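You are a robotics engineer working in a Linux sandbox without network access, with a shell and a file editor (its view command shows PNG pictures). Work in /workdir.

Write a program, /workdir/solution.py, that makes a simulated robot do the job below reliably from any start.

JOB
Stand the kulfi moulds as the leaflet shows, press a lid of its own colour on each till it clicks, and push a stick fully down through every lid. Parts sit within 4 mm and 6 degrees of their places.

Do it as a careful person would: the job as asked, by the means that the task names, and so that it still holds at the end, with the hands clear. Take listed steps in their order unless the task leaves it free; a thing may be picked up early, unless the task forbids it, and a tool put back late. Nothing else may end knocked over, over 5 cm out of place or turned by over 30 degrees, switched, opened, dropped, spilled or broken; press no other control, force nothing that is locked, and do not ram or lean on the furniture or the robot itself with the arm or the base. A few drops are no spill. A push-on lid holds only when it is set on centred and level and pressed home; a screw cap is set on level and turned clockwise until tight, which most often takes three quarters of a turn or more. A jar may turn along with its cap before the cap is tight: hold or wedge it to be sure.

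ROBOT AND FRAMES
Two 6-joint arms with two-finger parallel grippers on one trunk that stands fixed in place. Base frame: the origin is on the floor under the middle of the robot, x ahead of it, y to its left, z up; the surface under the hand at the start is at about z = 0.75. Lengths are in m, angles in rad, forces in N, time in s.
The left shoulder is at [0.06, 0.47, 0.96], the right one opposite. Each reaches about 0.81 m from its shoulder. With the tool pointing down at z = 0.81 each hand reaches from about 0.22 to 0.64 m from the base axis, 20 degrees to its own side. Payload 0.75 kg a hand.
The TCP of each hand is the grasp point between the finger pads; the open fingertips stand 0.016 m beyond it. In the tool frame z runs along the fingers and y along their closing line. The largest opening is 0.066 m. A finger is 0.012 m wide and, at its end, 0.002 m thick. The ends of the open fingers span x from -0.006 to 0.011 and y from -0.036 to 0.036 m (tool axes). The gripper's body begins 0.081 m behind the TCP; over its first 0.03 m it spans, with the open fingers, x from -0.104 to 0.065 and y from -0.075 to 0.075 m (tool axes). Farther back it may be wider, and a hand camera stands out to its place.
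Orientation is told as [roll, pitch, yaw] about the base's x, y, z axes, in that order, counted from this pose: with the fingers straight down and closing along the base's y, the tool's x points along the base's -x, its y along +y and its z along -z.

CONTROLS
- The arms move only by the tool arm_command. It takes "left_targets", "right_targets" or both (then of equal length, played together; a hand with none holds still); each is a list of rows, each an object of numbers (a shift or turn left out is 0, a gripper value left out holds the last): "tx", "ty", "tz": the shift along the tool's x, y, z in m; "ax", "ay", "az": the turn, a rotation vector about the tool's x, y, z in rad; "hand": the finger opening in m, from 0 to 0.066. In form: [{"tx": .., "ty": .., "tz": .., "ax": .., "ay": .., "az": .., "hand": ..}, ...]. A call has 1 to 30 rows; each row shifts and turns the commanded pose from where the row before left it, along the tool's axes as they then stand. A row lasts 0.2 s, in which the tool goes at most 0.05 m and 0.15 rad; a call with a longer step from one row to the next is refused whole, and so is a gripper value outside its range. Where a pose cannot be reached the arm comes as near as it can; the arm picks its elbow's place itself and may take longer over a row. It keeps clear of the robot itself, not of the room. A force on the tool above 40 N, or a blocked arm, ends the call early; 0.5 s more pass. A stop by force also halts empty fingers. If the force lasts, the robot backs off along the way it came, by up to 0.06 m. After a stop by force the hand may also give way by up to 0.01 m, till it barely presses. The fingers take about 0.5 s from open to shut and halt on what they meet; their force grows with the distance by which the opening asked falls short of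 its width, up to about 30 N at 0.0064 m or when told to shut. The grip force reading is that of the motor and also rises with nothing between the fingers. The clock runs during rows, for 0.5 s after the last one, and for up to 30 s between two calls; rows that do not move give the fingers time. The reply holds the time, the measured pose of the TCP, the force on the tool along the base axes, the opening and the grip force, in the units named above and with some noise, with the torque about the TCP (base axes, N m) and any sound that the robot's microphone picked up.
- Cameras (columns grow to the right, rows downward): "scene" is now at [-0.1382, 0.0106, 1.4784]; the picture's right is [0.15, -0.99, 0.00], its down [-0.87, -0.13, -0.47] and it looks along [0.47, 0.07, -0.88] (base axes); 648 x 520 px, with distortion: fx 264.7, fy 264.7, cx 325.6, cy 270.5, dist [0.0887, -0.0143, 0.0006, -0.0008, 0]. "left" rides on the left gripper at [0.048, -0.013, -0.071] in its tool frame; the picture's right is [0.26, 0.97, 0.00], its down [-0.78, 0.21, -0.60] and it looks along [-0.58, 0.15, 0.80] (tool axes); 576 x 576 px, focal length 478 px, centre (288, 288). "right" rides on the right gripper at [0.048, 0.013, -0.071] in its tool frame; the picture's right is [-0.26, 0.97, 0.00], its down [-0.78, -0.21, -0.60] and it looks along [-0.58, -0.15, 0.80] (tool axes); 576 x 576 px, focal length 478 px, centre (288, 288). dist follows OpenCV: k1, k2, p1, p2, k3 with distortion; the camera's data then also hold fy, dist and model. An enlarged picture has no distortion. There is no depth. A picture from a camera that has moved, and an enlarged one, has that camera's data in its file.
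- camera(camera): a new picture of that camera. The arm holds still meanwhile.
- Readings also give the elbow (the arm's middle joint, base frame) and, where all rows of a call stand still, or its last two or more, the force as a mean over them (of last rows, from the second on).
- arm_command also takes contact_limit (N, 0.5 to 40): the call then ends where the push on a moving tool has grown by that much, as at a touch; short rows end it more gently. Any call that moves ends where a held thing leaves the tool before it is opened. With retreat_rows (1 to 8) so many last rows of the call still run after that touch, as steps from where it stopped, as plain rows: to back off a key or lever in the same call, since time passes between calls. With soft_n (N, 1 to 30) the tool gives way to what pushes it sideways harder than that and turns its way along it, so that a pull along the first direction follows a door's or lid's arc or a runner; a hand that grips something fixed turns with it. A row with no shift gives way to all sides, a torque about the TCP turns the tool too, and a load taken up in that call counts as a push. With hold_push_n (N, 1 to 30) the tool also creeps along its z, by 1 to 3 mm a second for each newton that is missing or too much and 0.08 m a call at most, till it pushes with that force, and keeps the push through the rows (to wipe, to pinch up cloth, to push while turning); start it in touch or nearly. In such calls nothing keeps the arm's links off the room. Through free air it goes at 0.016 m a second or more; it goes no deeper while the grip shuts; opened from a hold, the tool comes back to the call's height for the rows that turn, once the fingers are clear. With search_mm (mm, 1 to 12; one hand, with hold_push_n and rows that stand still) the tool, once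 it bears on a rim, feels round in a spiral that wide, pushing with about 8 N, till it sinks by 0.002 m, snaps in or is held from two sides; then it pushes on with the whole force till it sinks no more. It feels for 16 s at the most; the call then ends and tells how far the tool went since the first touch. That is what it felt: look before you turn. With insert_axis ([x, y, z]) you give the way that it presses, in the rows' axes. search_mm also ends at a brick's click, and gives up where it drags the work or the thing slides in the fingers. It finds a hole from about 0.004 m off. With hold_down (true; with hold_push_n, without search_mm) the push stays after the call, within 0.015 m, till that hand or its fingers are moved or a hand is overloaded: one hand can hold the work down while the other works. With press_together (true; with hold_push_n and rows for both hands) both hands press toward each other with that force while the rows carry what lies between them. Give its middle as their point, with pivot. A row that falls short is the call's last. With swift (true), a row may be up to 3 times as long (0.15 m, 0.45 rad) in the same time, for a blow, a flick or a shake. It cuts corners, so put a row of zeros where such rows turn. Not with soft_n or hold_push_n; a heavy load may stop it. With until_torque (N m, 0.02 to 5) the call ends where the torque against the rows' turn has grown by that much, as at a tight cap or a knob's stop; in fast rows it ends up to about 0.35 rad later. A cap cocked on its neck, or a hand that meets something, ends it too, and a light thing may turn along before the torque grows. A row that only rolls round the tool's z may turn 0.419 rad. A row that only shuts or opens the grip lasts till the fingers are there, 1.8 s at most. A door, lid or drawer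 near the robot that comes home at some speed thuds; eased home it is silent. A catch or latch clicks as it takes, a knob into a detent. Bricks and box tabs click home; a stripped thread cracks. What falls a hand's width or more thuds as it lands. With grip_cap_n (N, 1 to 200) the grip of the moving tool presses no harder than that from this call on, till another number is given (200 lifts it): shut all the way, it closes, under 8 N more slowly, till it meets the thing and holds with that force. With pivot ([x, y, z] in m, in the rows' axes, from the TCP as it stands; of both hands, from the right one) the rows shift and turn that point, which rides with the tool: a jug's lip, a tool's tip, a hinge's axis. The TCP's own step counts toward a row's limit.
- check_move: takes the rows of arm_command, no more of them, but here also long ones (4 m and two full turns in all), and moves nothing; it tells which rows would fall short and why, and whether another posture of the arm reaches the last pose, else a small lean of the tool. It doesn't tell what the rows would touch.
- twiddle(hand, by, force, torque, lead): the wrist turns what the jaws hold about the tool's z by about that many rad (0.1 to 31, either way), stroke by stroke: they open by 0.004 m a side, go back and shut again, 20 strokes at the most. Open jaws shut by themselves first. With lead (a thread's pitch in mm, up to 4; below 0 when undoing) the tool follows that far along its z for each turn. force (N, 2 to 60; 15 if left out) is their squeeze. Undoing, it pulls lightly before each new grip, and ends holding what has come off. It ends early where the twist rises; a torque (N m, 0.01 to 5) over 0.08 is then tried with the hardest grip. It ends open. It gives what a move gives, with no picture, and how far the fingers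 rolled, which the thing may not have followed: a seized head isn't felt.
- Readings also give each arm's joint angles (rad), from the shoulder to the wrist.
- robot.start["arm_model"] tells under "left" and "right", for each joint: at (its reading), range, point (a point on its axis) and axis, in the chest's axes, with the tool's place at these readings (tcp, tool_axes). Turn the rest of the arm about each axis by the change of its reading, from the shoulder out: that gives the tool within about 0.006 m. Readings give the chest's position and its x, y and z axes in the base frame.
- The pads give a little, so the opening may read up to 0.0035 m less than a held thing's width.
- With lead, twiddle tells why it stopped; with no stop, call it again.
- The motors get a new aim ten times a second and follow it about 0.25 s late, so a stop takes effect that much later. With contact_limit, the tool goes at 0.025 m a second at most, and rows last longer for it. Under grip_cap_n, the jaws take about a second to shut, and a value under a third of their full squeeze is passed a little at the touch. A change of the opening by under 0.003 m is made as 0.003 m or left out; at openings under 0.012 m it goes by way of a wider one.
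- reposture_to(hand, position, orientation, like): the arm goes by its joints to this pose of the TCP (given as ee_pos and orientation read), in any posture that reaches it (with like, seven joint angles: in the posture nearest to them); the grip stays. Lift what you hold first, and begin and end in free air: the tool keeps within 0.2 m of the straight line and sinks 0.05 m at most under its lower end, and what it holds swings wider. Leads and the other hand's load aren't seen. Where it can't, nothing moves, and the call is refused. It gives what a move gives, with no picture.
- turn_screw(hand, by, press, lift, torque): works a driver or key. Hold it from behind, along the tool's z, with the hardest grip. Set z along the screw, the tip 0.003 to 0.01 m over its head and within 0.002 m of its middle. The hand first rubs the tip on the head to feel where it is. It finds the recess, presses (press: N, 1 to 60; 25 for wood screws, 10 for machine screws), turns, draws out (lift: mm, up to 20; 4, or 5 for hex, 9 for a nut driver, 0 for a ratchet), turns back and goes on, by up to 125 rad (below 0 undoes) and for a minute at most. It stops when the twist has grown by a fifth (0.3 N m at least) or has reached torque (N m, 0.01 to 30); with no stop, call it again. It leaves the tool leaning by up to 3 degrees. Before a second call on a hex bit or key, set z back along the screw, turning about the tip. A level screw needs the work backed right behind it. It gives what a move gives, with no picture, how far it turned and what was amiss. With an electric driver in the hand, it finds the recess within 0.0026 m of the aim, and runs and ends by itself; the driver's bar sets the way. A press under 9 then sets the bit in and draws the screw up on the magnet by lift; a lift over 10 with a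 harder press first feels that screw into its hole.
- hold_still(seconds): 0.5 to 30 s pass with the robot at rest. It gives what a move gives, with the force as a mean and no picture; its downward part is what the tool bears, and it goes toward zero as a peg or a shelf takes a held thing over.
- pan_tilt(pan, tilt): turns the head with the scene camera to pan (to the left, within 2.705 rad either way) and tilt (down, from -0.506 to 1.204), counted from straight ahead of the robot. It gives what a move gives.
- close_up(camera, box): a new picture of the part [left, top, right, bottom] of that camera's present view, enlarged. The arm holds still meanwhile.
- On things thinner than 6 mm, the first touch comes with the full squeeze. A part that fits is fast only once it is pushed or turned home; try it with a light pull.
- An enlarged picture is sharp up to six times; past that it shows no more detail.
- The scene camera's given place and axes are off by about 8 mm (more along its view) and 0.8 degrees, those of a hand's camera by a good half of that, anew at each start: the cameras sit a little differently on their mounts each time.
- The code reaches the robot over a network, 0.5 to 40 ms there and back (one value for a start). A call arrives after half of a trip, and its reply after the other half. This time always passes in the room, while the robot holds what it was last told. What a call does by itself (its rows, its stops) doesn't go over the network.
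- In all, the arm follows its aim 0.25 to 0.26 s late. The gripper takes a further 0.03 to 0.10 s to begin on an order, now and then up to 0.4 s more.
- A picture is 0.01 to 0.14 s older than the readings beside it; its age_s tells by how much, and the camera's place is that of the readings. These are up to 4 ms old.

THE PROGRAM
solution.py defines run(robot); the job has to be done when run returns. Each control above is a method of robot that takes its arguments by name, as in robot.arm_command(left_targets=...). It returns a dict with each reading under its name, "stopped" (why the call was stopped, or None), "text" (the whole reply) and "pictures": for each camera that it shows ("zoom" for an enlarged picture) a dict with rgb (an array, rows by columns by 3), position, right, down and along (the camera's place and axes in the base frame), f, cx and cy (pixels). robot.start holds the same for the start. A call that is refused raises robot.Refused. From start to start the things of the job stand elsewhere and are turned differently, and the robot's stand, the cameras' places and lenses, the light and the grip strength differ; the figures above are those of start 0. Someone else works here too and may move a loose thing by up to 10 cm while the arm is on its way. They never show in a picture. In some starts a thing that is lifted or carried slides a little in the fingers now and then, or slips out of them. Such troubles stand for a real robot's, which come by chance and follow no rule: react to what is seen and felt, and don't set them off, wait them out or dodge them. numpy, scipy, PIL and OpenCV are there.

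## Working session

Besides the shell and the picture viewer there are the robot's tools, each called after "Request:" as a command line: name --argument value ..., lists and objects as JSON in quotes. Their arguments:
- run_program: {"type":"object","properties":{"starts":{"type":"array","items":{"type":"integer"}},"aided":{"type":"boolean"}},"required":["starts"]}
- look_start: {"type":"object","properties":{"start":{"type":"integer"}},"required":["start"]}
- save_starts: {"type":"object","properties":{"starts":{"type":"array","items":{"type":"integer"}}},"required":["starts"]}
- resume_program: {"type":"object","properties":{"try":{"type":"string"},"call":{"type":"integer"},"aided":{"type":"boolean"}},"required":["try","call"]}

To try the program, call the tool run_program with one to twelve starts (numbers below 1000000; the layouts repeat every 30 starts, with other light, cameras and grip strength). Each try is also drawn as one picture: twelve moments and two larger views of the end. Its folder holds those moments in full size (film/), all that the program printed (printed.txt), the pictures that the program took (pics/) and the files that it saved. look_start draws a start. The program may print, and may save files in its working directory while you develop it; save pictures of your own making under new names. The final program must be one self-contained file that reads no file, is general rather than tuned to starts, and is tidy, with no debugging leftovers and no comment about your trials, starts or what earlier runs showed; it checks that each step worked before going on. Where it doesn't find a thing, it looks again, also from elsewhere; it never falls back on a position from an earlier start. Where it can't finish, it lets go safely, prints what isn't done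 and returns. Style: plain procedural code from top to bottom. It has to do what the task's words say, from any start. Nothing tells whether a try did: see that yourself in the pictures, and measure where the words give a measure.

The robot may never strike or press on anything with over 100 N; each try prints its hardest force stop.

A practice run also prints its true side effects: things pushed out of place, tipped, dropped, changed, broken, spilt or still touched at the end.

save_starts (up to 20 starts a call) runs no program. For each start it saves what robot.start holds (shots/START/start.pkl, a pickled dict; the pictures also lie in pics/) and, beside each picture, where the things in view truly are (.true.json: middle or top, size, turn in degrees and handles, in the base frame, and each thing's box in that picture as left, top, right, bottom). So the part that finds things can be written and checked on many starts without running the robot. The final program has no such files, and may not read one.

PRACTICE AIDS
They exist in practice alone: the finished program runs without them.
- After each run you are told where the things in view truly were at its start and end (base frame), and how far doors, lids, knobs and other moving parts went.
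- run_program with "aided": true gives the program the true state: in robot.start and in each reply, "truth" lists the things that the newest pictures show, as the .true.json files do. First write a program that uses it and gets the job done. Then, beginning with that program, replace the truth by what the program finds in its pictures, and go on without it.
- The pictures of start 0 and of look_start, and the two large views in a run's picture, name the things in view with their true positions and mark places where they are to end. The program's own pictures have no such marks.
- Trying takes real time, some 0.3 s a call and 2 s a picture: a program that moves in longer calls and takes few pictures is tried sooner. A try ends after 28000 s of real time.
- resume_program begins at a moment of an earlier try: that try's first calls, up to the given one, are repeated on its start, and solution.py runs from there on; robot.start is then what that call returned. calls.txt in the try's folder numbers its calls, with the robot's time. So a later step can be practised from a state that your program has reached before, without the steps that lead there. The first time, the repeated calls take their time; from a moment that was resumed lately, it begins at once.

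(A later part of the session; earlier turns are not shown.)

```bash
cd /workdir && cat src/f_survey.py src/g_plan.py
```

```text
# ---------------------------------------------------------------- finding things with the head's camera

TABLE = (np.array([0.55, 0.0, BOARD]), np.array([0.3, 0.6]))    # middle and half size of the region to search
HEAD = spread(0.008, 0.006, 0.008, 0.012, 0.012, 0.012)
TURNS = np.arange(-42, 43, 6) * DEG


def facing(view, pose, rings):
    """For each ring (z, r) of a round part at pose, points on the side that the view shows."""
    eye = apply(np.linalg.inv(pose), view["pose"][:3, 3])
    return [apply(pose, arc(UP * z, radius, np.arctan2(eye[1], eye[0]), 1.1)[:, :3]) for z, radius in rings]


def band_scores(view, pose, offsets):
    """For a mould at pose plus each offset, how clearly its band is more colourful than the steel above and below."""
    collar, band, body = (np.ptp(sample(view["image"], project(view, ring[2:-2:2] + offsets[:, None])), axis=2).mean(1)
                          for ring in facing(view, pose, [(0.092, 0.023), (0.073, 0.0215), (0.05, 0.018)]))
    return np.clip((band - np.maximum(collar, body)) / 200, 0, 0.4)


def scan(view, group, region, yaws):
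    """Likely places on the board for a group of parts, as motions with the best first."""
    middle, half = region
    origin = frame(group[0]["pose"][:3, 3] * [-1, -1, 0])
    steps = np.arange(-0.075, 0.075, 0.005) + 0.0025
    offsets = np.array([[x, y, 0] for x in steps for y in steps])
    outline, found = outline_of(view, group), []
    for x in np.arange(0.075 - half[0], half[0], 0.15) + middle[0]:
        for y in np.arange(0.075 - half[1], half[1], 0.15) + middle[1]:
            for yaw in yaws:
                motion = frame((x, y, 0), turn(UP * yaw)) @ origin
                edges = outline(motion)
                if len(edges) >= 30:
                    edges = edges[::max(1, len(edges) // 90)]
                    scores = match_scores(view, edges, edges[:, :3] + offsets[:, None], 3)
                    if group[0]["kind"] == "mould":
                        scores += band_scores(view, motion @ group[0]["pose"], offsets)
                    grid = scores.reshape(len(steps), -1)
                    peaks = np.flatnonzero((grid == cv2.dilate(grid, np.ones((7, 7)))) & (grid > 0.1))
                    found += [(scores[k], frame(offsets[k]) @ motion) for k in peaks]
    motions, spots = [], np.zeros((0, 3))
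    for score, motion in sorted(found, key=lambda item: -item[0]):
        spot = apply(motion, group[0]["pose"][:3, 3])
        if (np.linalg.norm(spots - spot, axis=1) > 0.02).all():
            motions, spots = motions + [motion], np.r_[spots, [spot]]
    note('scan', group[0]['kind'], np.array(sorted((f[0] for f in found), reverse=True)[:8]) * 100)
    return motions


def close_view(robot, world, part):
    """A sharp head picture that shows the part; one that was taken in this survey serves again."""
    size = max(BOXES.get(part["kind"], [0.07]))
    middle = apply(part["pose"], UP * part_height(part) / 2)
    for view in world["views"]:
        if in_picture(view, project(view, middle), view["f"] * size / np.linalg.norm(middle - view["pose"][:3, 3])):
            return view
    world["views"].append(head_view(robot, world, middle, max(0.2, 1.4 * size)))
    return world["views"][-1]


def confirm(robot, world, group, prior, least):
    """Fit a group of parts to a close view, and correct their poses if they are seen there."""
    view, pivot = close_view(robot, world, group[0]), group[0]["pose"][:3, 3]
    outline = outline_of(view, group, without(standing(world), group))
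    motion, _, share = fit(view, outline, pivot, prior)
    shown = len(outline(motion)) / max(1, len(outline_of(view, group)(motion)))
    note('confirm', group[0]['kind'], pivot * 1000, share, shown, twist_of(motion, pivot) * 1000)
    show('confirm', view, outline(motion))
    if share < least or shown < 0.3:
        return False
    shift_group(group, motion)
    return True


def level_head(robot, world, rack):
    """Find the rack and take it as the datum that corrects the head camera's stated pose."""
    overview = head_view(robot, world, TABLE[0], 0.62)
    for motion in scan(overview, [rack], TABLE, TURNS)[:4]:
        trial = dict(rack, pose=motion @ rack["pose"])
        pivot, lever = trial["pose"][:3, 3], np.eye(6)
        lever[:3, 3:] = np.cross(np.eye(3), pivot - overview["pose"][:3, 3]).T
        prior, before = lever @ HEAD @ lever.T + SLID, trial["pose"]
        if confirm(robot, world, [trial], prior, 0.55):
            seen = twist_of(trial["pose"] @ np.linalg.inv(before), pivot)
            world["head fix"] = np.linalg.inv(twist(lever @ HEAD @ lever.T @ np.linalg.solve(prior, seen), pivot))
            rack["pose"] = world["head fix"] @ trial["pose"]
            return True
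    return False


def colour_of(robot, world, part):
    view = close_view(robot, world, part)
    points = np.concatenate(facing(view, part["pose"], ROUND[part["kind"]]["paint"]))
    for other in without(standing(world), [part]):
        points = points[~hidden(points, view["pose"][:3, 3], other)]
    return colour_at(view, points)


def find_holder(robot, world, overview, kind):
    """Look for the rack, a block or the leaflet where it was last seen, and then all over the table."""
    known = [part for part in world["parts"] if part["kind"] == kind]
    if known:
        group = with_contents(world, known[0])
        if confirm(robot, world, group, SLID, 0.6):
            return True
        world["parts"] = without(world["parts"], group)
    else:
        group = [{"kind": kind, "pose": frame(TABLE[0])}]
        inmate, sockets = SOCKETS.get(kind, (None, []))
        group += [{"kind": inmate, "pose": frame(TABLE[0] + socket), "in": group[0]} for socket in sockets]
    heading = np.arctan2(*group[0]["pose"][1::-1, 0])
    for motion in scan(overview, group, (TABLE[0] + [0.15 * (kind == "leaflet"), 0, 0], TABLE[1]), TURNS - heading)[:5]:
        trial = [dict(part, pose=motion @ part["pose"]) for part in group]
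        if confirm(robot, world, trial, SLID, 0.6):
            shift_group(group, trial[0]["pose"] @ np.linalg.inv(group[0]["pose"]))
            world["parts"] += group
            return True
    return False


def missing(world, kind):
    return len(HOLES) - sum(part["kind"] == kind for part in world["parts"])


def seats(world, kind):
    """Where a part of this kind may sit in or on another: the holder and the pose."""
    for part in standing(world):
        if SOCKETS.get(part["kind"], [None])[0] == kind:
            yield from ((part, part["pose"] @ frame(socket)) for socket in SOCKETS[part["kind"]][1])
    yield from ((None, world["rack"]["pose"] @ frame(hole + UP * HOME[kind])) for hole in HOLES)


def part_at(world, kind, pose):
    return next((part for part in standing(world) if part["kind"] == kind
                 and np.linalg.norm(part["pose"][:3, 3] - pose[:3, 3]) < 0.015), None)


def add_if_seen(robot, world, part, prior):
    seen = confirm(robot, world, [part], prior, 0.7 if part["kind"] != "stick" else 0.42 if part["in"] else 0.6)
    if seen and part["kind"] != "stick":
        seen = part["colour"] = colour_of(robot, world, part)
    if seen:
        world["parts"].append(part)
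    return bool(seen)


def find_on(robot, world, overview, kind, rest, region):
    """Add the parts of this kind that are not known yet and rest in that way anywhere in the region."""
    model, tries = {"kind": kind, "pose": frame(region[0]) @ rest}, 0
    for motion in scan(overview, [model], region, [0] if upright(rest) else np.arange(0, 360, 10) * DEG):
        part = {"kind": kind, "pose": motion @ model["pose"]}
        middle = apply(part["pose"], UP * part_height(part) / 2)[None]
        if not 0.6 * min(ROUND[kind]["radius"], part_height(part) / 2) < clearance(middle, obstacles(world)) < 0.2 \
                or any(hidden(middle + UP * 0.01, overview["pose"][:3, 3], other)[0]
                       for other in standing(world) if other["kind"] != "stick"):
            continue
        tries += not add_if_seen(robot, world, part, SLID if upright(rest) else TUMBLED)
        if tries == 5 or not missing(world, kind):
            break


def find_loose(robot, world, overview, kind):
    """Add the parts of this kind that are not known yet: on the board, in a seat, on a box, or fallen over."""
    if missing(world, kind) and kind != "stick":
        find_on(robot, world, overview, kind, np.eye(4), TABLE)
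    for prior in (FLAT,) if kind == "stick" else (FLAT, LEANING):
        for holder, pose in list(seats(world, kind)):
            if missing(world, kind) and not part_at(world, kind, pose):
                add_if_seen(robot, world, {"kind": kind, "pose": pose, "in": holder}, prior)
    tops = [(apply(box["pose"], UP * part_height(box)), (0.15, 0.15)) for box in standing(world)
            if box["kind"] in ("mould block", "rack")]
    rests = {"mould": [(LYING, region) for region in [TABLE] + tops] + [(np.eye(4), region) for region in tops],
             "lid": [(np.eye(4), region) for region in tops], "stick": []}
    for rest, region in rests[kind]:
        if missing(world, kind):
            find_on(robot, world, overview, kind, rest, region)


def read_leaflet(robot, world):
    """The colours that the leaflet's view from above gives the holes, or None."""
    leaflet = next(part for part in world["parts"] if part["kind"] == "leaflet")
    view = head_view(robot, world, apply(leaflet["pose"] @ CARD, DISCS.mean(0)), 0.15)
    colours = [colour_at(view, apply(leaflet["pose"] @ CARD, arc(disc, 0.0065)[:, :3])) for disc in DISCS]
    return colours if all(colours) else None


def survey(robot, world, pan):
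    """Find all things anew from the head. Returns whether the rack, the leaflet and every part were seen."""
    robot.pan_tilt(pan=pan, tilt=0.85)
    world["lens"], world["views"] = robot.camera(camera="scene")["pictures"]["scene"], []
    if not world["rack"]:
        rack = {"kind": "rack", "pose": frame(TABLE[0])}
        if not level_head(robot, world, rack):
            return False
        world["parts"], world["rack"], world["views"] = [rack], rack, []
    overview = head_view(robot, world, world["rack"]["pose"][:3, 3] + [0.03, 0, 0], 0.62)
    found = [find_holder(robot, world, overview, kind) for kind in BOXES]
    for part in standing(world):
        if part["kind"] in ROUND and part.get("in") is not world["rack"] and not confirm(robot, world, [part], FLAT, 0.5):
            world["parts"] = without(world["parts"], [part])
    for kind in ROUND:
        find_loose(robot, world, overview, kind)
    for part in standing(world):
        if part["kind"] in ("mould", "lid") and not part.get("colour"):
            part["colour"] = colour_of(robot, world, part)
    if found[-1] and not world["colours"]:
        world["colours"] = read_leaflet(robot, world)
    return found[0] and bool(world["colours"]) and not any(missing(world, kind) for kind in ROUND)


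def look_round(robot, world):
    """Survey the table with the hands out of the way; where something is missing, again with the head turned."""
    park(robot, world, world["arms"])
    for pan in (0.0, 0.25, -0.25):
        done, world["views"] = survey(robot, world, pan), []
        note('SURVEY', done, [missing(world, kind) for kind in ROUND])
        if done:
            break


# ---------------------------------------------------------------- choosing how to carry a part

# For each kind: the heights at which to grip it, the opening to approach with, and how far it must rise to come free.
GRIPS = {"mould": ((0.086,), OPEN, 0.050), "lid": ((0.0115,), OPEN, 0.025), "stick": ((0.070, 0.095, 0.120), 0.026, 0.040)}
TILTS = np.array([20, 12, 28, 4, 36, 41, 45, 48, 51, 53, 55, -8, 58, 62, 68]) * DEG
# A lying mould is gripped at these heights and tilts to stand it up, or at any of the others to move it first.
LYING_HEIGHTS = (0.086, 0.072, 0.058, 0.044)
RIGHTING_TILTS = np.array([45, 52, 60, 68, 76, 84]) * DEG
SHIFTING_TILTS = np.array([80, -80, 95, -95, 65, -65, 110, -110, 125, -125]) * DEG
DETOUR = 8      # the cost of setting a part down on the way, to take it anew


def plan(world, arm, part, source, target, rise):
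    """The cheapest way for the arm to take the part from the pose source and set it at target, from rise above."""
    heights, opening, lift = GRIPS[part["kind"]]
    tilts, prisms, best = TILTS, obstacles(world, part, *below(world, target)), {"cost": np.inf}
    if not upright(source):
        heights, tilts = LYING_HEIGHTS, RIGHTING_TILTS if upright(target) else SHIFTING_TILTS
    for height in heights:
        for tilt in tilts:
            cost = ((tilt - tilts[0]) / (16 * DEG)) ** 2 * upright(target) + abs(height - heights[0]) / 0.02
            if cost < best["cost"]:
                there, put = stance(arm, target, height, tilt, opening, rise, prisms)
                cost += there
            if cost < best["cost"]:
                here, take = stance(arm, source, height, tilt, opening, lift, prisms)
                if cost + here < best["cost"]:
                    best = {"cost": cost + here, "arm": arm, "part": part, "height": height, "take": take, "put": put, "via": None}
    return best


def below(world, target):
    """The mould, if any, that a lid or stick at target belongs to."""
    return [part for part in standing(world) if part["kind"] == "mould" and np.linalg.norm(part["pose"][:2, 3] - target[:2, 3]) < 0.01]


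def free_spots(world, count=6):
    """Poses on free places among the things on the board, those first that suit both arms."""
    corners = [apply(part["pose"], np.multiply(BOXES[part["kind"]], (a, b, 0)))[:2]
               for part in world["parts"] if part["kind"] in BOXES for a in (-1, 1) for b in (-1, 1)]
    hull, prisms, rated, spots = cv2.convexHull(np.float32(corners)), obstacles(world), [], []
    for spot in (np.array([x, y, BOARD]) for x in np.arange(0.25, 0.7, 0.005) for y in np.arange(-0.35, 0.36, 0.01)):
        inside = cv2.pointPolygonTest(hull, spot[:2].tolist(), True)
        if inside > 0.003 and clearance(spot[None], prisms) > 0.047:
            rated.append((max(np.linalg.norm(spot - s) for s in SHOULDERS.values()) - 1.5 * min(inside, 0.03), spot))
    for _, spot in sorted(rated, key=lambda item: item[0]):
        if len(spots) < count and all(np.linalg.norm(spot - other) > 0.035 for other in spots):
            spots.append(spot)
    return [frame(spot) for spot in spots]


def cheapest(ways):
    return min(ways, key=lambda way: way["cost"], default={"cost": np.inf})


def best_way(world, part, source, target, rise):
    return cheapest(plan(world, arm, part, source, target, rise) for arm in world["arms"])


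def choose(world, parts, target, rise):
    """The best way to bring one of the upright parts to target, directly or by way of a free spot."""
    best = cheapest(best_way(world, part, part["pose"], target, rise) for part in parts)
    if best["cost"] > 1.5 * DETOUR and parts[0]["kind"] != "stick":
        for spot in free_spots(world):
            rest = best_way(world, parts[0], spot, target, rise)["cost"] + DETOUR
            for part in parts:
                if rest < best["cost"] and not part.get("relayed"):
                    way = best_way(world, part, part["pose"], spot, 0.02)
                    best = cheapest([best, dict(way, cost=way["cost"] + rest, via=spot)])
    return best


def choose_righting(world, mould):
    """The best way to stand a lying mould on a free spot, or else to lay it where that can be done."""
    spots, prisms = free_spots({"parts": without(world["parts"], [mould])}, 14), obstacles(world, mould)
    best = cheapest(dict(best_way(world, mould, mould["pose"], spot, 0.02), via=spot) for spot in spots)
    if best["cost"] < 4 * DETOUR:
        return best
    for spot in spots:
        for heading in np.arange(0, 360, 45) * DEG:
            bed = spot @ frame(axes=turn(UP * heading)) @ LYING
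            if clearance(held_points("mould", bed), prisms) > 0.02:
                way = best_way(world, mould, mould["pose"], bed, 0.02)
                if way["cost"] + DETOUR < best["cost"]:
                    rest = best_way(world, mould, bed, spot, 0.02)["cost"] + DETOUR
                    best = cheapest([best, dict(way, cost=way["cost"] + rest, via=bed)])
    return best
```

```bash
cd /workdir && cat src/h_act.py src/i_job.py; cat dev/t18.py; cat dev/ed.py
```

```text
# ---------------------------------------------------------------- picking up and setting down

def park(robot, world, arms):
    for arm in arms:
        if not arm["parked"]:
            shoulder = SHOULDERS[arm["side"]]
            point = shoulder + [0.30, np.copysign(0.02, shoulder[1]), 0.10]
            tilt = np.clip(grip_tilt(arm), 0, 45 * DEG) if arm["holds"] else 10 * DEG
            arm["parked"] = travel(robot, world, arm, tool_pose(point, 0, tilt))


def viewpoint(world, arm, pose):
    """A pose a little back from pose and well clear of everything, from which the hand's camera sees the place."""
    pose, prisms = pose @ frame(-0.04 * UP), obstacles(world)
    while clearance(apply(pose, hand_points(arm, arm["opening"])), prisms) < 0.016 + np.sqrt(arm["error spread"][8, 8]):
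        pose = raised(pose, 0.005)
    return within_reach(arm, pose)


def pads_on(part, height, R):
    return frame(apply(part["pose"], UP * height) - R @ PAD, R)


def get_bearings(robot, world, arm, pose):
    """Before an arm's first task: calibrate its camera, and correct it by a wide view from above pose."""
    for rise in (0.08, 0.05, 0.11):
        travel(robot, world, arm, within_reach(arm, raised(viewpoint(world, arm, pose) @ frame(-0.04 * UP), rise)))
        if calibrate_mount(robot, arm) and look(hand_view(robot, arm), world, arm):
            return True
    arm["mount"] = arm["stated mount"]
    return False


def sight(robot, world, arm, part):
    view = hand_view(robot, arm)
    return look(view, world, arm) and refit(view, world, [part], STANDING if part["pose"][2, 2] > 0.999 else TUMBLED)


def grasp(robot, world, arm, part, height, R):
    """Close the fingers on the part at that height. Returns whether it is between them."""
    if arm["opening"] < OPEN - 2 * MM:
        set_fingers(robot, arm, OPEN)
    if not (travel(robot, world, arm, viewpoint(world, arm, pads_on(part, height, R))) and sight(robot, world, arm, part)):
        return False
    if GRIPS[part["kind"]][1] < OPEN:
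        set_fingers(robot, arm, GRIPS[part["kind"]][1])
    if not (travel(robot, world, arm, raised(pads_on(part, height, R), 0.006)) and sight(robot, world, arm, part)):
        return False
    return settle(robot, arm, pads_on(part, height, true_pose(arm)[:3, :3]), 1.2 * MM, PAD) and close_on(robot, arm, part, height)


def close_on(robot, arm, part, height):
    arm["grip"] = np.linalg.inv(true_pose(arm)) @ part["pose"]
    arm["grip"][1, 3] -= apply(arm["grip"], UP * height)[1]
    renew(arm, GRIP, 0)
    set_fingers(robot, arm, 0)
    arm["holds"], part["held"], part["in"] = part, True, None
    return still_holds(arm)


def still_holds(arm):
    """Whether the fingers are as far apart as the held part is wide; if not, the part counts as let go."""
    if arm["holds"] and not 0.45 < arm["opening"] / (2 * ROUND[arm["holds"]["kind"]]["radius"]) < 1.2:
        note('LOST', arm["opening"])
        in_hand(arm)[0]["held"], arm["holds"] = False, None
    return bool(arm["holds"])


def pick_up(robot, world, way):
    arm, part = way["arm"], way["part"]
    if not grasp(robot, world, arm, part, way["height"], way["take"][:3, :3]):
        return False
    move(robot, arm, raised(true_pose(arm), GRIPS[part["kind"]][2]), free=False)
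    return still_holds(arm) and see_held(hand_view(robot, arm), world, arm, True)


def grip_tilt(arm):
    """How far the fingers lean when the held part is upright."""
    axis = grip_of(arm)[:3, 2]
    return np.arctan2(-axis[0], -axis[2])


def holding_at(arm, foot, R=None):
    """The TCP's pose that stands the held part upright with its foot there."""
    grip, R = grip_of(arm), true_pose(arm)[:3, :3] if R is None else R
    R = Rotation.align_vectors([UP], [R @ grip[:3, 2]])[0].as_matrix() @ R
    return frame(foot - R @ grip[:3, 3], R)


def delivery(world, arm, target, rise):
    """The best pose from which the arm can stand what it holds at target, or None."""
    height, prisms = apply(np.linalg.inv(grip_of(arm)), PAD)[2], obstacles(world, *below(world, target))
    return stance(arm, target, height, grip_tilt(arm), GRIPS[arm["holds"]["kind"]][1], rise, prisms, 0)[1]


def take_aim(head, view, world, arm, base):
    """Correct what is known of the arm, the held part and its base by a head view and a hand view. False if they don't fit."""
    seen = look(view, world, arm)
    if base["kind"] in ROUND:
        stack = stack_at(world, base["pose"][:3, 3])
        refit(head, world, stack, FLAT, in_hand(arm))
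        before = base["pose"]
        refit(view, world, [base], STANDING, in_hand(arm))
        shift_group(without(stack, [base]), base["pose"] @ np.linalg.inv(before))
    seen = see_held(view, world, arm, True) and seen
    if arm["holds"]["kind"] == "stick":
        return line_up((view, head), world, arm, base) or seen
    return see_held(head, world, arm, False) or seen


def hover(robot, world, arm, base, point, gap, tolerance):
    """Hold the part upright, with its foot by gap above a point of base, and check that with both cameras."""
    target = apply(base["pose"], point)
    pose = delivery(world, arm, frame(target), gap)
    if pose is None or not travel(robot, world, arm, within_reach(arm, holding_at(arm, target + UP * (gap + 0.02), pose[:3, :3]))):
        return False
    for attempt in range(5):
        if not still_holds(arm):
            return False
        head = head_view(robot, world, target + UP * 0.03, 0.2 if attempt == 0 else 0.12)
        cover_hand(head, arm, True)
        if attempt == 0 and base["kind"] != "board" and not refit_rack(head, world, in_hand(arm)):
            return False
        if not take_aim(head, hand_view(robot, arm), world, arm, base):
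            return False
        target = apply(base["pose"], point)
        miss = in_hand(arm)[0]["pose"][:3, 3] - target - UP * gap
        note('hover', attempt, miss * 1000, 'grip', arm['error'][GRIP] * 1000)
        tell(robot, arm["holds"], base)
        if attempt and np.linalg.norm(miss * [1, 1, 0.2]) < tolerance * (1 + attempt / 4):
            return True
        settle(robot, arm, holding_at(arm, target + UP * gap), tolerance * 0.7, grip_of(arm)[:3, 3])
    return False


def lower(robot, arm, foot):
    """Lower the held part straight down to foot. Returns how far short of that it stays."""
    move(robot, arm, holding_at(arm, foot), pace=0.007, free=False)
    if not still_holds(arm):
        return np.inf
    note('lower', (in_hand(arm)[0]["pose"][:3, 3] - foot) * 1000)
    return in_hand(arm)[0]["pose"][2, 3] - foot[2]


def let_go(robot, arm, pose, holder):
    """Open the fingers; the part is then expected at pose."""
    part, arm["holds"] = arm["holds"], None
    part.update({"held": False, "pose": pose, "in": holder})
    set_fingers(robot, arm, min(OPEN, arm["opening"] + 0.004))
    set_fingers(robot, arm, GRIPS[part["kind"]][1])
    return part


def sits_right(robot, world, arm, part, most_off, most_lean):
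    """Look whether a part that was just let go stands where it is expected."""
    view, trial = hand_view(robot, arm), dict(part)
    look(view, world, arm)
    if not refit(view, {"parts": without(world["parts"], [part])}, [trial], LEANING):
        return False
    top = UP * part_height(part)
    off, lean = apply(trial["pose"], top) - apply(part["pose"], top), np.arccos(min(1, trial["pose"][2, 2]))
    note('sits', off * 1000, lean / DEG)
    tell(robot, trial)
    right = np.linalg.norm(off) < most_off and lean < most_lean
    part["pose"] = frame(off * [1, 1, 0]) @ part["pose"] if right else trial["pose"]
    return right


def set_on_board(robot, world, arm, spot):
    if not hover(robot, world, arm, {"kind": "board", "pose": spot}, np.zeros(3), 0.010, 0.003) \
            or lower(robot, arm, spot[:3, 3] - UP * 0.003) > 0.008:
        return False
    part = let_go(robot, arm, frame(in_hand(arm)[0]["pose"][:3, 3] * [1, 1, 0] + UP * BOARD), None)
    move(robot, arm, true_pose(arm) @ frame(-0.025 * UP))
    return sits_right(robot, world, arm, part, 0.008, 5 * DEG)


def set_down(robot, world, arm, pose):
    """Lower the hand to about pose, till what it holds rests on something, and let go."""
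    travel(robot, world, arm, within_reach(arm, raised(pose, 0.015)))
    look(hand_view(robot, arm), world, arm)
    for height in np.arange(0.006, -0.02, -0.003):
        move(robot, arm, raised(pose, height), pace=0.007, free=False)
        if not still_holds(arm) or true_pose(arm)[2, 3] > pose[2, 3] + height + 0.003:
            break
    if arm["holds"]:
        let_go(robot, arm, in_hand(arm)[0]["pose"], None)
    return move(robot, arm, true_pose(arm) @ frame(-0.025 * UP))


def put_away(robot, world, arm):
    """Put what the arm holds on a free spot of the board."""
    spots = free_spots(world, 14)
    spot = next((spot for spot in spots if delivery(world, arm, spot, 0.01) is not None), None)
    if spot is not None:
        set_on_board(robot, world, arm, spot)
    if arm["holds"] and spots:
        part, pose = in_hand(arm)[0], true_pose(arm)
        points = held_points(part["kind"], part["pose"])
        shift = (spots[0] if spot is None else spot)[:3, 3] - [*points[:, :2].mean(0), points[:, 2].min()]
        set_down(robot, world, arm, frame(shift) @ pose)


def carry_out(robot, world, way):
    """Pick the part up, and set it down if the way has a stop."""
    arm, part, via = way["arm"], way["part"], way["via"]
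    relay = upright(part["pose"])
    if not pick_up(robot, world, way):
        return False
    if via is None:
        return True
    part["relayed"] = relay
    return set_on_board(robot, world, arm, via) if upright(via) else set_down(robot, world, arm, way["put"])


def fetch(robot, world, kind, colour, foot, rise):
    """Get a fitting part into a hand that can stand it with its foot there. Returns that arm, or None."""
    target = frame(foot)
    for _ in range(8):
        arm = next((arm for arm in world["arms"] if arm["holds"]), None)
        if arm and arm["holds"].get("colour") == colour and (kind == "stick" or delivery(world, arm, target, rise) is not None):
            return arm
        if arm:
            put_away(robot, world, arm)
        parts = [part for part in standing(world) if part["kind"] == kind and part.get("colour") == colour
                 and part.get("in") is not world["rack"]]
        parts = [part for part in parts if np.linalg.norm(part["pose"][:2, 3] - foot[:2]) < 0.03] or parts
        fallen = [part for part in parts if not upright(part["pose"])]
        way = choose(world, without(parts, fallen), target, rise) if len(parts) > len(fallen) else {"cost": np.inf}
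        if way["cost"] == np.inf and kind == "mould":
            way = cheapest(choose_righting(world, part) for part in fallen)
        if way["cost"] == np.inf:
            return None
        arm = way["arm"]
        note('PLAN', kind, colour, arm['side'], np.degrees(np.arccos(-way['take'][2, 2])), way['height'], way['cost'], solve(arm, way['take']), way['via'] is not None and way['via'][:3, 2:].T.ravel() * 1000)
        park(robot, world, without(world["arms"], [arm]))
        uncalibrated = arm["mount"] is arm["stated mount"]
        if not (get_bearings(robot, world, arm, way["take"]) if uncalibrated else carry_out(robot, world, way)):
            return None
    return None


def press(robot, arm, pose, levels):
    """From pose, push straight down with each force in turn till something clicks or gives. Returns how far it sank."""
    q, clicks, force = solve(arm, pose), arm["clicks"], 0
    for level in levels:
        went = drive(robot, arm, [q] * 4, free=False, push=np.interp(range(4), (-1, 2), (force, level)))
        force, sunk = level * went, max(0, pose[2, 3] - true_pose(arm)[2, 3])
        note('press', level, pose_gap(true_pose(arm), pose) * 1000)
        if not went or arm["clicks"] > clicks or sunk > 0.012:
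            break
    drive(robot, arm, [solve(arm, raised(pose, -0.7 * sunk))] * 3, free=False, push=[force / 2, 0, 0])
    return sunk


# ---------------------------------------------------------------- the steps of the job

FINGER_CORNER = np.array([0.008, 0.0, 0.016])
LID_PUSH, STICK_PUSH = (6, 14, 19, 24, 29), (5, 9)
STICK_TOP_GRIP = 0.125


def stand_mould(robot, world, place):
    rack, point = world["rack"], place["hole"] + UP * HOME["mould"]
    there = part_at(world, "mould", rack["pose"] @ frame(point))
    if there and there["colour"] == place["colour"]:
        place["mould"], there["in"] = there, rack
        return True
    arm = fetch(robot, world, "mould", place["colour"], apply(rack["pose"], point), 0.07)
    if not (arm and hover(robot, world, arm, rack, point, 0.068, 0.002)):
        return False
    home = apply(rack["pose"], point)
    if any(lower(robot, arm, home + UP * height) > 0.011 for height in (0.040, 0.012, -0.002)):
        return False
    mould = let_go(robot, arm, frame(home), rack)
    move(robot, arm, true_pose(arm) @ frame(-0.025 * UP))
    if not sits_right(robot, world, arm, mould, 0.004, 5 * DEG):
        mould["in"] = None
        return False
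    place["mould"] = mould
    return True


def press_lid(robot, world, place):
    mould, rim = place["mould"], UP * ROUND["mould"]["height"]
    arm = fetch(robot, world, "lid", place["colour"], apply(mould["pose"], rim) - UP * 0.008, 0.025)
    if not (arm and hover(robot, world, arm, mould, rim, 0.012, 0.001)):
        return False
    home = apply(mould["pose"], rim) + UP * (HOME["lid"] - HOME["mould"]) - rim
    clicks = arm["clicks"]
    if any(lower(robot, arm, home + UP * height) > 0.009 for height in (0.008, -0.002)):
        return False
    lid = let_go(robot, arm, frame(home), world["rack"])
    R, top = true_pose(arm)[:3, :3], UP * ROUND["lid"]["height"]
    move(robot, arm, frame(apply(lid["pose"], top) + UP * 0.014 - R @ FINGER_CORNER, R))
    if not sits_right(robot, world, arm, lid, 0.003, 4 * DEG):
        lid["in"] = None
        return False
    set_fingers(robot, arm, 0.024)
    for _ in range(3):
        pose = frame(apply(lid["pose"], top) - R @ FINGER_CORNER, R)
        settle(robot, arm, raised(pose, 0.005), 0.0015, FINGER_CORNER)
        if arm["clicks"] == clicks:
            press(robot, arm, pose, LID_PUSH)
        if arm["clicks"] > clicks:
            break
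    move(robot, arm, raised(pose, 0.016), free=False)
    set_fingers(robot, arm, OPEN)
    if arm["clicks"] == clicks:
        lid["in"] = None
        return False
    place["lid"] = lid
    return True


def seat_stick(robot, world, arm, stick):
    """Take the stick near its top and push till it sinks no more. Returns whether it is then seen fully down."""
    home, R = stick["pose"], true_pose(arm)[:3, :3]
    for _ in range(4):
        settle(robot, arm, pads_on(stick, STICK_TOP_GRIP, R), 0.0015, PAD)
        sunk = press(robot, arm, true_pose(arm), STICK_PUSH) if close_on(robot, arm, stick, STICK_TOP_GRIP) else 0
        stick.update({"held": False, "pose": home, "in": world["rack"]})
        arm["holds"] = None
        set_fingers(robot, arm, GRIPS["stick"][1])
        if sunk < 0.005:
            break
    move(robot, arm, raised(true_pose(arm), 0.025))
    return sits_right(robot, world, arm, stick, 0.007, 6 * DEG)


def push_stick(robot, world, place):
    lid = place["lid"]
    there = part_at(world, "stick", lid["pose"] @ frame(UP * (HOME["stick"] - HOME["lid"])))
    if there:
        place["stick"], there["in"] = there, world["rack"]
        return True
    arm = fetch(robot, world, "stick", None, apply(lid["pose"], UP * -0.016), 0.05)
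    if not (arm and hover(robot, world, arm, lid, UP * BOSS, 0.007, 0.001)):
        return False
    mouth = apply(lid["pose"], UP * BOSS)
    home = mouth * [1, 1, 0] + UP * (BOARD + HOME["stick"])
    depth = min(apply(np.linalg.inv(grip_of(arm)), PAD)[2] - 0.02, mouth[2] - home[2])
    if any(lower(robot, arm, mouth - UP * down) > 0.0055 for down in (0.009, 0.018, depth)):
        return False
    stick = let_go(robot, arm, frame(home), world["rack"])
    if not seat_stick(robot, world, arm, stick):
        stick["in"] = None
        return False
    place["stick"] = stick
    return True


def recover(robot, world, drop):
    """After a step went wrong: get the hands clear and look at everything again."""
    for arm in world["arms"]:
        if not still_holds(arm) and arm["opening"] < GRIPS["stick"][1]:
            set_fingers(robot, arm, GRIPS["stick"][1])
    look_round(robot, world)
    for arm in world["arms"]:
        if drop and arm["holds"]:
            put_away(robot, world, arm)


def do_job(robot, world, places):
    needs = "colour"
    for kind, step in (("mould", stand_mould), ("lid", press_lid), ("stick", push_stick)):
        for place in places * 2:
            for attempt in range(4 if needs in place and kind not in place else 0):
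                note('CHECKPOINT', checkpoint(world, places))
                done = step(robot, world, place)
                note('STEP', kind, place["name"], attempt, done)
                if done:
                    break
                recover(robot, world, attempt % 2 and kind != "stick")
        for arm in world["arms"]:
            if arm["holds"]:
                put_away(robot, world, arm)
        needs = kind


def unfinished(robot, world, places):
    """The parts that were not placed, or that a last look from the head doesn't show at their places."""
    view, left = head_view(robot, world, world["rack"]["pose"][:3, 3] + UP * 0.08, 0.17), []
    show('end', view, [])
    refit(view, world, with_contents(world, world["rack"]), SLID)
    for place in places:
        stack = [place[kind] for kind in ROUND if kind in place]
        left += [f"{kind} ({place['name']})" for kind in ROUND if kind not in place]
        if stack and not refit(view, world, stack, FLAT):
            left.append(f"the {place['name']} mould is no longer seen as it was left")
    return left


def work(robot, world, places):
    try:
        do_job(robot, world, places)
    except robot.Refused as refusal:
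        print("Stopped, as the robot refused a call:", refusal)
        for arm in world["arms"]:
            arm["aim"] = kinematics(arm["side"], arm["q"])[0]
            if still_holds(arm):
                put_away(robot, world, arm)
    park(robot, world, world["arms"])
    left = unfinished(robot, world, places)
    print("Not done: " + ", ".join(left) if left else "All six moulds stand in the rack with their lids and sticks.")


def run(robot):
    robot = Spy(robot)
    world = {"arms": [make_arm(robot, side) for side in SHOULDERS], "parts": [], "head fix": np.eye(4),
             "rack": None, "colours": None}
    look_round(robot, world)
    if not (world["rack"] and world["colours"]):
        print("Nothing is done: the rack or the leaflet was not found.")
        return
    names = [f"{row} {column}" for column in ("left", "middle", "right") for row in ("far", "near")]
    work(robot, world, [{"hole": hole, "colour": colour, "name": name}
                        for hole, colour, name in zip(HOLES, world["colours"], names)])
# replay of the estimation in the stick steps of a run
from lib import *
import lib,re,os
def pictures(d):
    calls=[l.split() for l in open(d+'/calls.txt')]; calls=[int(c[0]) for c in calls if c[-1] in('camera','close_up')]
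    files=sorted(glob.glob(d+'/pics/*.png'),key=lambda f:int(os.path.basename(f).split('_')[0]))[3:]
    return dict(zip(calls,[f[:-4] for f in files]))
def hv(arm,f):
    v=make_view(loadpic(f)); pose=v['pose']@np.linalg.inv(arm['stated mount']); arm['q']=joints_at(arm['side'],pose); take_pose(arm,pose)
    v['pose']=true_pose(arm)@arm['mount']; cover_hand(v,arm,False); return v
def steps(d):
    L=open(d+'/log.txt').read().split('\n'); P=pictures(d); cur=None
    for l in L:
        if not l: continue
        n=int(l[1:l.index(']')])
        if 'CHECKPOINT' in l: cur={'c':n,'low':None,'plans':[]}
        elif ' PLAN ' in l: cur['plans'].append(l)
        elif ' lower ' in l and cur['low'] is None: cur['low']=n; cur['lowv']=l.split('lower')[1]
        elif 'STEP stick' in l and cur['low'] and len(cur['plans'])==1:
            cur['name']=' '.join(l.split()[3:5]); cur['ok']=l.split()[-1]; cur['pics']=[P[k] for k in range(cur['c']+1,cur['low']) if k in P]; yield cur
if __name__=='__main__':
  log=[]; lib.note=lambda *a: log.append(a); ims=[]
  lib.show=lambda tag,v,e: ims.append(draw(v,e,flip=v['image'].shape[0]==576)) if tag=='line' else None
  for d in sys.argv[1:]:
    for s in steps(d):
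        world,places=pickle.load(open(f"{d}/c{s['c']:04d}.pkl",'rb')); F=s['pics']; log.clear(); ims.clear()
        arm=next(a for a in world['arms'] if F[0].endswith(a['side'])); lid=next(p for p in places if p['name']==s['name'])['lid']
        height=float(s['plans'][0].split()[6]); arm['opening']=OPEN; v=hv(arm,F[0]); look(v,world,arm)
        arm['opening']=.026; v=hv(arm,F[1]); look(v,world,arm); pad=apply(true_pose(arm),PAD)
        stick=min((p for p in standing(world) if p['kind']=='stick'),key=lambda p:np.linalg.norm(p['pose'][:2,3]-pad[:2])); refit(v,world,[stick],STANDING)
        arm['grip']=np.linalg.inv(pads_on(stick,height,true_pose(arm)[:3,:3]))@stick['pose']; renew(arm,GRIP,0); arm['holds']=stick; stick['held']=True; arm['opening']=.0045
        see_held(hv(arm,F[2]),world,arm,True); out=[]
        for k in range(3,len(F)-1,2):
            v=hv(arm,F[k+1]); head=make_view(loadpic(F[k])); head['pose']=world['head fix']@head['pose']; cover_hand(head,arm,True); log.clear()
            if k==3: refit_rack(head,world,in_hand(arm)); out.append('rack %.2f'%log[0][3])
            log.clear(); ok=take_aim(head,v,world,arm,lid); miss=in_hand(arm)[0]['pose'][:3,3]-apply(lid['pose'],UP*(BOSS+.007))
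            sh=' '.join('%.1f'%a[3] for a in log if a[0]=='line_up'); e=[a[2] for a in log if a[0]=='line_up error'][0]; lk=[a[3] for a in log if a[0]=='look'][-1:] or [0]
            out.append('[%.2f|%s|d %.1f %.1f|m %.1f %.1f %.1f]'%(lk[0],sh,*e[:2],*miss*1000))
        print(d[-3:],s['c'],s['name'],arm['side'][0],s['ok'],s['lowv'],out[0],*out[1:][-2:],flush=True)
        mont(ims[-4:],4,f"/tmp/lu_{d[-3:]}_{s['c']}.jpg")
def sub(f,a,b):
    f='/workdir/src/'+f; s=open(f).read(); assert s.count(a)==1,(f,a,s.count(a)); open(f,'w').write(s.replace(a,b))
def cut(f,a,b,new):
    """replace from the start of a up to (not including) b; b None = end of file"""
    f='/workdir/src/'+f; s=open(f).read(); assert s.count(a)==1,(f,a,s.count(a)); i=s.index(a); j=len(s) if b is None else s.index(b,i+1); open(f,'w').write(s[:i]+new+s[j:])
```

```bash
cd /workdir && ls runs/023_start94 | head -20; ls runs/023_start94/pics | head -12; ls runs/023_start94/pics | wc -l; cat dev/lib.py | head -40; grep -n "STEP\|PLAN" runs/023_start94/log.txt | tail -24 | cut -c1-150; nproc; free -g
```

```text
c0013.pkl
c0040.pkl
c0062.pkl
c0108.pkl
c0137.pkl
c0187.pkl
c0236.pkl
c0272.pkl
c0298.pkl
c0342.pkl
c0373.pkl
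c0406.pkl
c0437.pkl
c0481.pkl
c0524.pkl
c0574.pkl
c0613.pkl
c0681.pkl
c0720.pkl
c0760.pkl
000_left.json
000_left.png
000_right.json
000_right.png
000_scene.json
000_scene.png
005_scene.json
005_scene.png
006_zoom.json
006_zoom.png
007_zoom.json
007_zoom.png
710
import glob,pickle,json,sys,time
exec(''.join(open(f).read() for f in sorted(glob.glob('/workdir/src/[a-y]_*.py'))))
def note(*a): pass
def show(*a): pass
np.set_printoptions(precision=4,suppress=True,linewidth=200)
OFF={0:(0,0),1:(0,-.2),2:(.05,-.2),3:(.05,-.1),4:(.1,-.05),5:(.1,-.2),6:(.05,0),7:(.05,0),8:(.15,-.1),9:(.15,-.15),10:(.15,-.05),22:(.15,-.05),28:(.15,-.05),29:(.15,-.05),11:(.05,-.15),25:(.05,-.15),12:(.05,-.1),23:(.05,-.1),24:(.05,-.1),13:(0,-.05),21:(0,-.05),14:(.1,0),19:(.1,0),15:(0,-.15),26:(0,-.15),16:(0,-.2),17:(.1,-.1),18:(.1,-.1),20:(0,-.1),27:(.1,-.05)}
def true_world(s):
    o=np.r_[OFF[s%30],0]; W=[]
    for x,cs in ((.395,'green pink yellow'),(.475,'yellow green pink')):
        for y,c in zip((.275,.35,.425),cs.split()): W.append({'kind':'mould','colour':c,'pose':frame(o+[x,y,.759])})
    for y,cs in ((-.19,'pink green pink'),(-.272,'yellow green yellow')):
        for x,c in zip((.417,.495,.573),cs.split()): W.append({'kind':'lid','colour':c,'pose':frame(o+[x,y,.759])})
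    for k in range(6): W.append({'kind':'stick','pose':frame(o+[.33,-.085-.04*k,.765])})
    for k,p in (('mould block',(.435,.35)),('stick block',(.33,-.185)),('leaflet',(.725,.094))): W.append({'kind':k,'pose':frame(o+[*p,.759])})
    W.append({'kind':'rack','pose':frame(o+[.4625,-.0025,.759])})
    return W
def loadpic(f):
    c=json.load(open(f+'.json')); c['rgb']=cv2.imread(f+'.png')[:,:,::-1].copy(); return c
def draw(v,*E,sc=1,flip=False):
    im=cv2.resize(np.clip(v['image'][:,:,::-1],0,255).astype(np.uint8),None,fx=sc,fy=sc,interpolation=cv2.INTER_CUBIC if sc>=1 else cv2.INTER_AREA)
    if 'mask' in v:
        cs,_=cv2.findContours(cv2.resize(v['mask'],None,fx=sc,fy=sc,interpolation=0),cv2.RETR_LIST,cv2.CHAIN_APPROX_SIMPLE); cv2.drawContours(im,cs,-1,(255,0,255),1)
    for e in E:
        if len(e)==0: continue
        o,s,a=find_edges(v,e,2)
        for u,oo,ss in zip(project(v,e[:,:3]),o,s):
            cv2.circle(im,tuple(np.round(((u+.5)*sc-.5)*16).astype(int).tolist()),18,(255,60,0) if ss>0 and abs(oo)<1 else (0,0,255),-1,cv2.LINE_AA,4)
    return im[::-1,::-1] if flip else im
def mont(ims,cols,out='/workdir/pics/m1.png'):
    h=max(i.shape[0] for i in ims); w=max(i.shape[1] for i in ims); rows=(len(ims)+cols-1)//cols
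    M=np.zeros((rows*h,cols*w,3),np.uint8)
    for k,i in enumerate(ims): M[k//cols*h:k//cols*h+i.shape[0],k%cols*w:k%cols*w+i.shape[1]]=i
    cv2.imwrite(out,M)
def fixed_of(W,o):
    F=[[*p['pose'][:2,3],0,0,0,.056 if p['kind']=='mould' else .038,.80] for p in W if p['kind'] in('mould','stick')]
    return F+[[.658+.05+o[0],.095+o[1],0,.05,.215,0,1.06]]
418:[342] PLAN lid yellow right 36 0.0115 2.505 [ 0.1 -0.5 1.1 0.7 0.5 -1.2] False
449:[373] STEP lid far middle 0 True
451:[373] PLAN lid yellow right 20.01 0.0115 4.616 [ 0.2 -0.6 1.1 0.3 1.2 -2.4] False
484:[406] STEP lid near middle 0 True
486:[406] PLAN lid pink right 28 0.0115 0.6851 [ 0.3 -0.4 0.7 0.3 0.8 -0.8] False
517:[437] STEP lid far right 0 True
519:[437] PLAN lid pink right 20.01 0.0115 4.45 [ 0.4 -0.5 1.0 0.3 1.2 -2.1] False
564:[481] STEP lid near right 0 True
566:[481] PLAN stick None left 41.01 0.07 3.245 [-1.0 -0.4 0.7 0.0 0.5 -0.0] False
607:[524] STEP stick far left 0 True
609:[524] PLAN stick None right 35.99 0.07 3.029 [ 0.1 -1.1 2.1 1.1 0.6 -2.1] False
653:[574] STEP stick near left 0 True
655:[574] PLAN stick None right 40.99 0.07 3.87 [ 0.2 -1.1 2.0 1.2 0.6 -2.1] False
688:[613] STEP stick far middle 0 True
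690:[613] PLAN stick None right 19.99 0.07 1.211 [ 0.4 -1.1 1.8 0.4 0.5 -1.0] False
726:[644] STEP stick near middle 0 False
988:[683] STEP stick near middle 1 False
1223:[722] STEP stick near middle 2 False
1454:[762] STEP stick near middle 3 False
1719:[827] STEP stick far right 0 True
1721:[827] PLAN stick None right 20.05 0.07 0.4391 [ 0.5 -1.0 1.7 0.3 0.6 -0.9] False
1768:[884] STEP stick near right 0 True
1770:[884] PLAN stick None right 20.05 0.07 0.988 [ 0.7 -1.0 1.7 0.1 0.5 -0.4] False
1816:[945] STEP stick near middle 0 True
2
               total        used        free      shared  buff/cache   available
Mem:               3           0           3           0           0           3
Swap:              0           0           0
```

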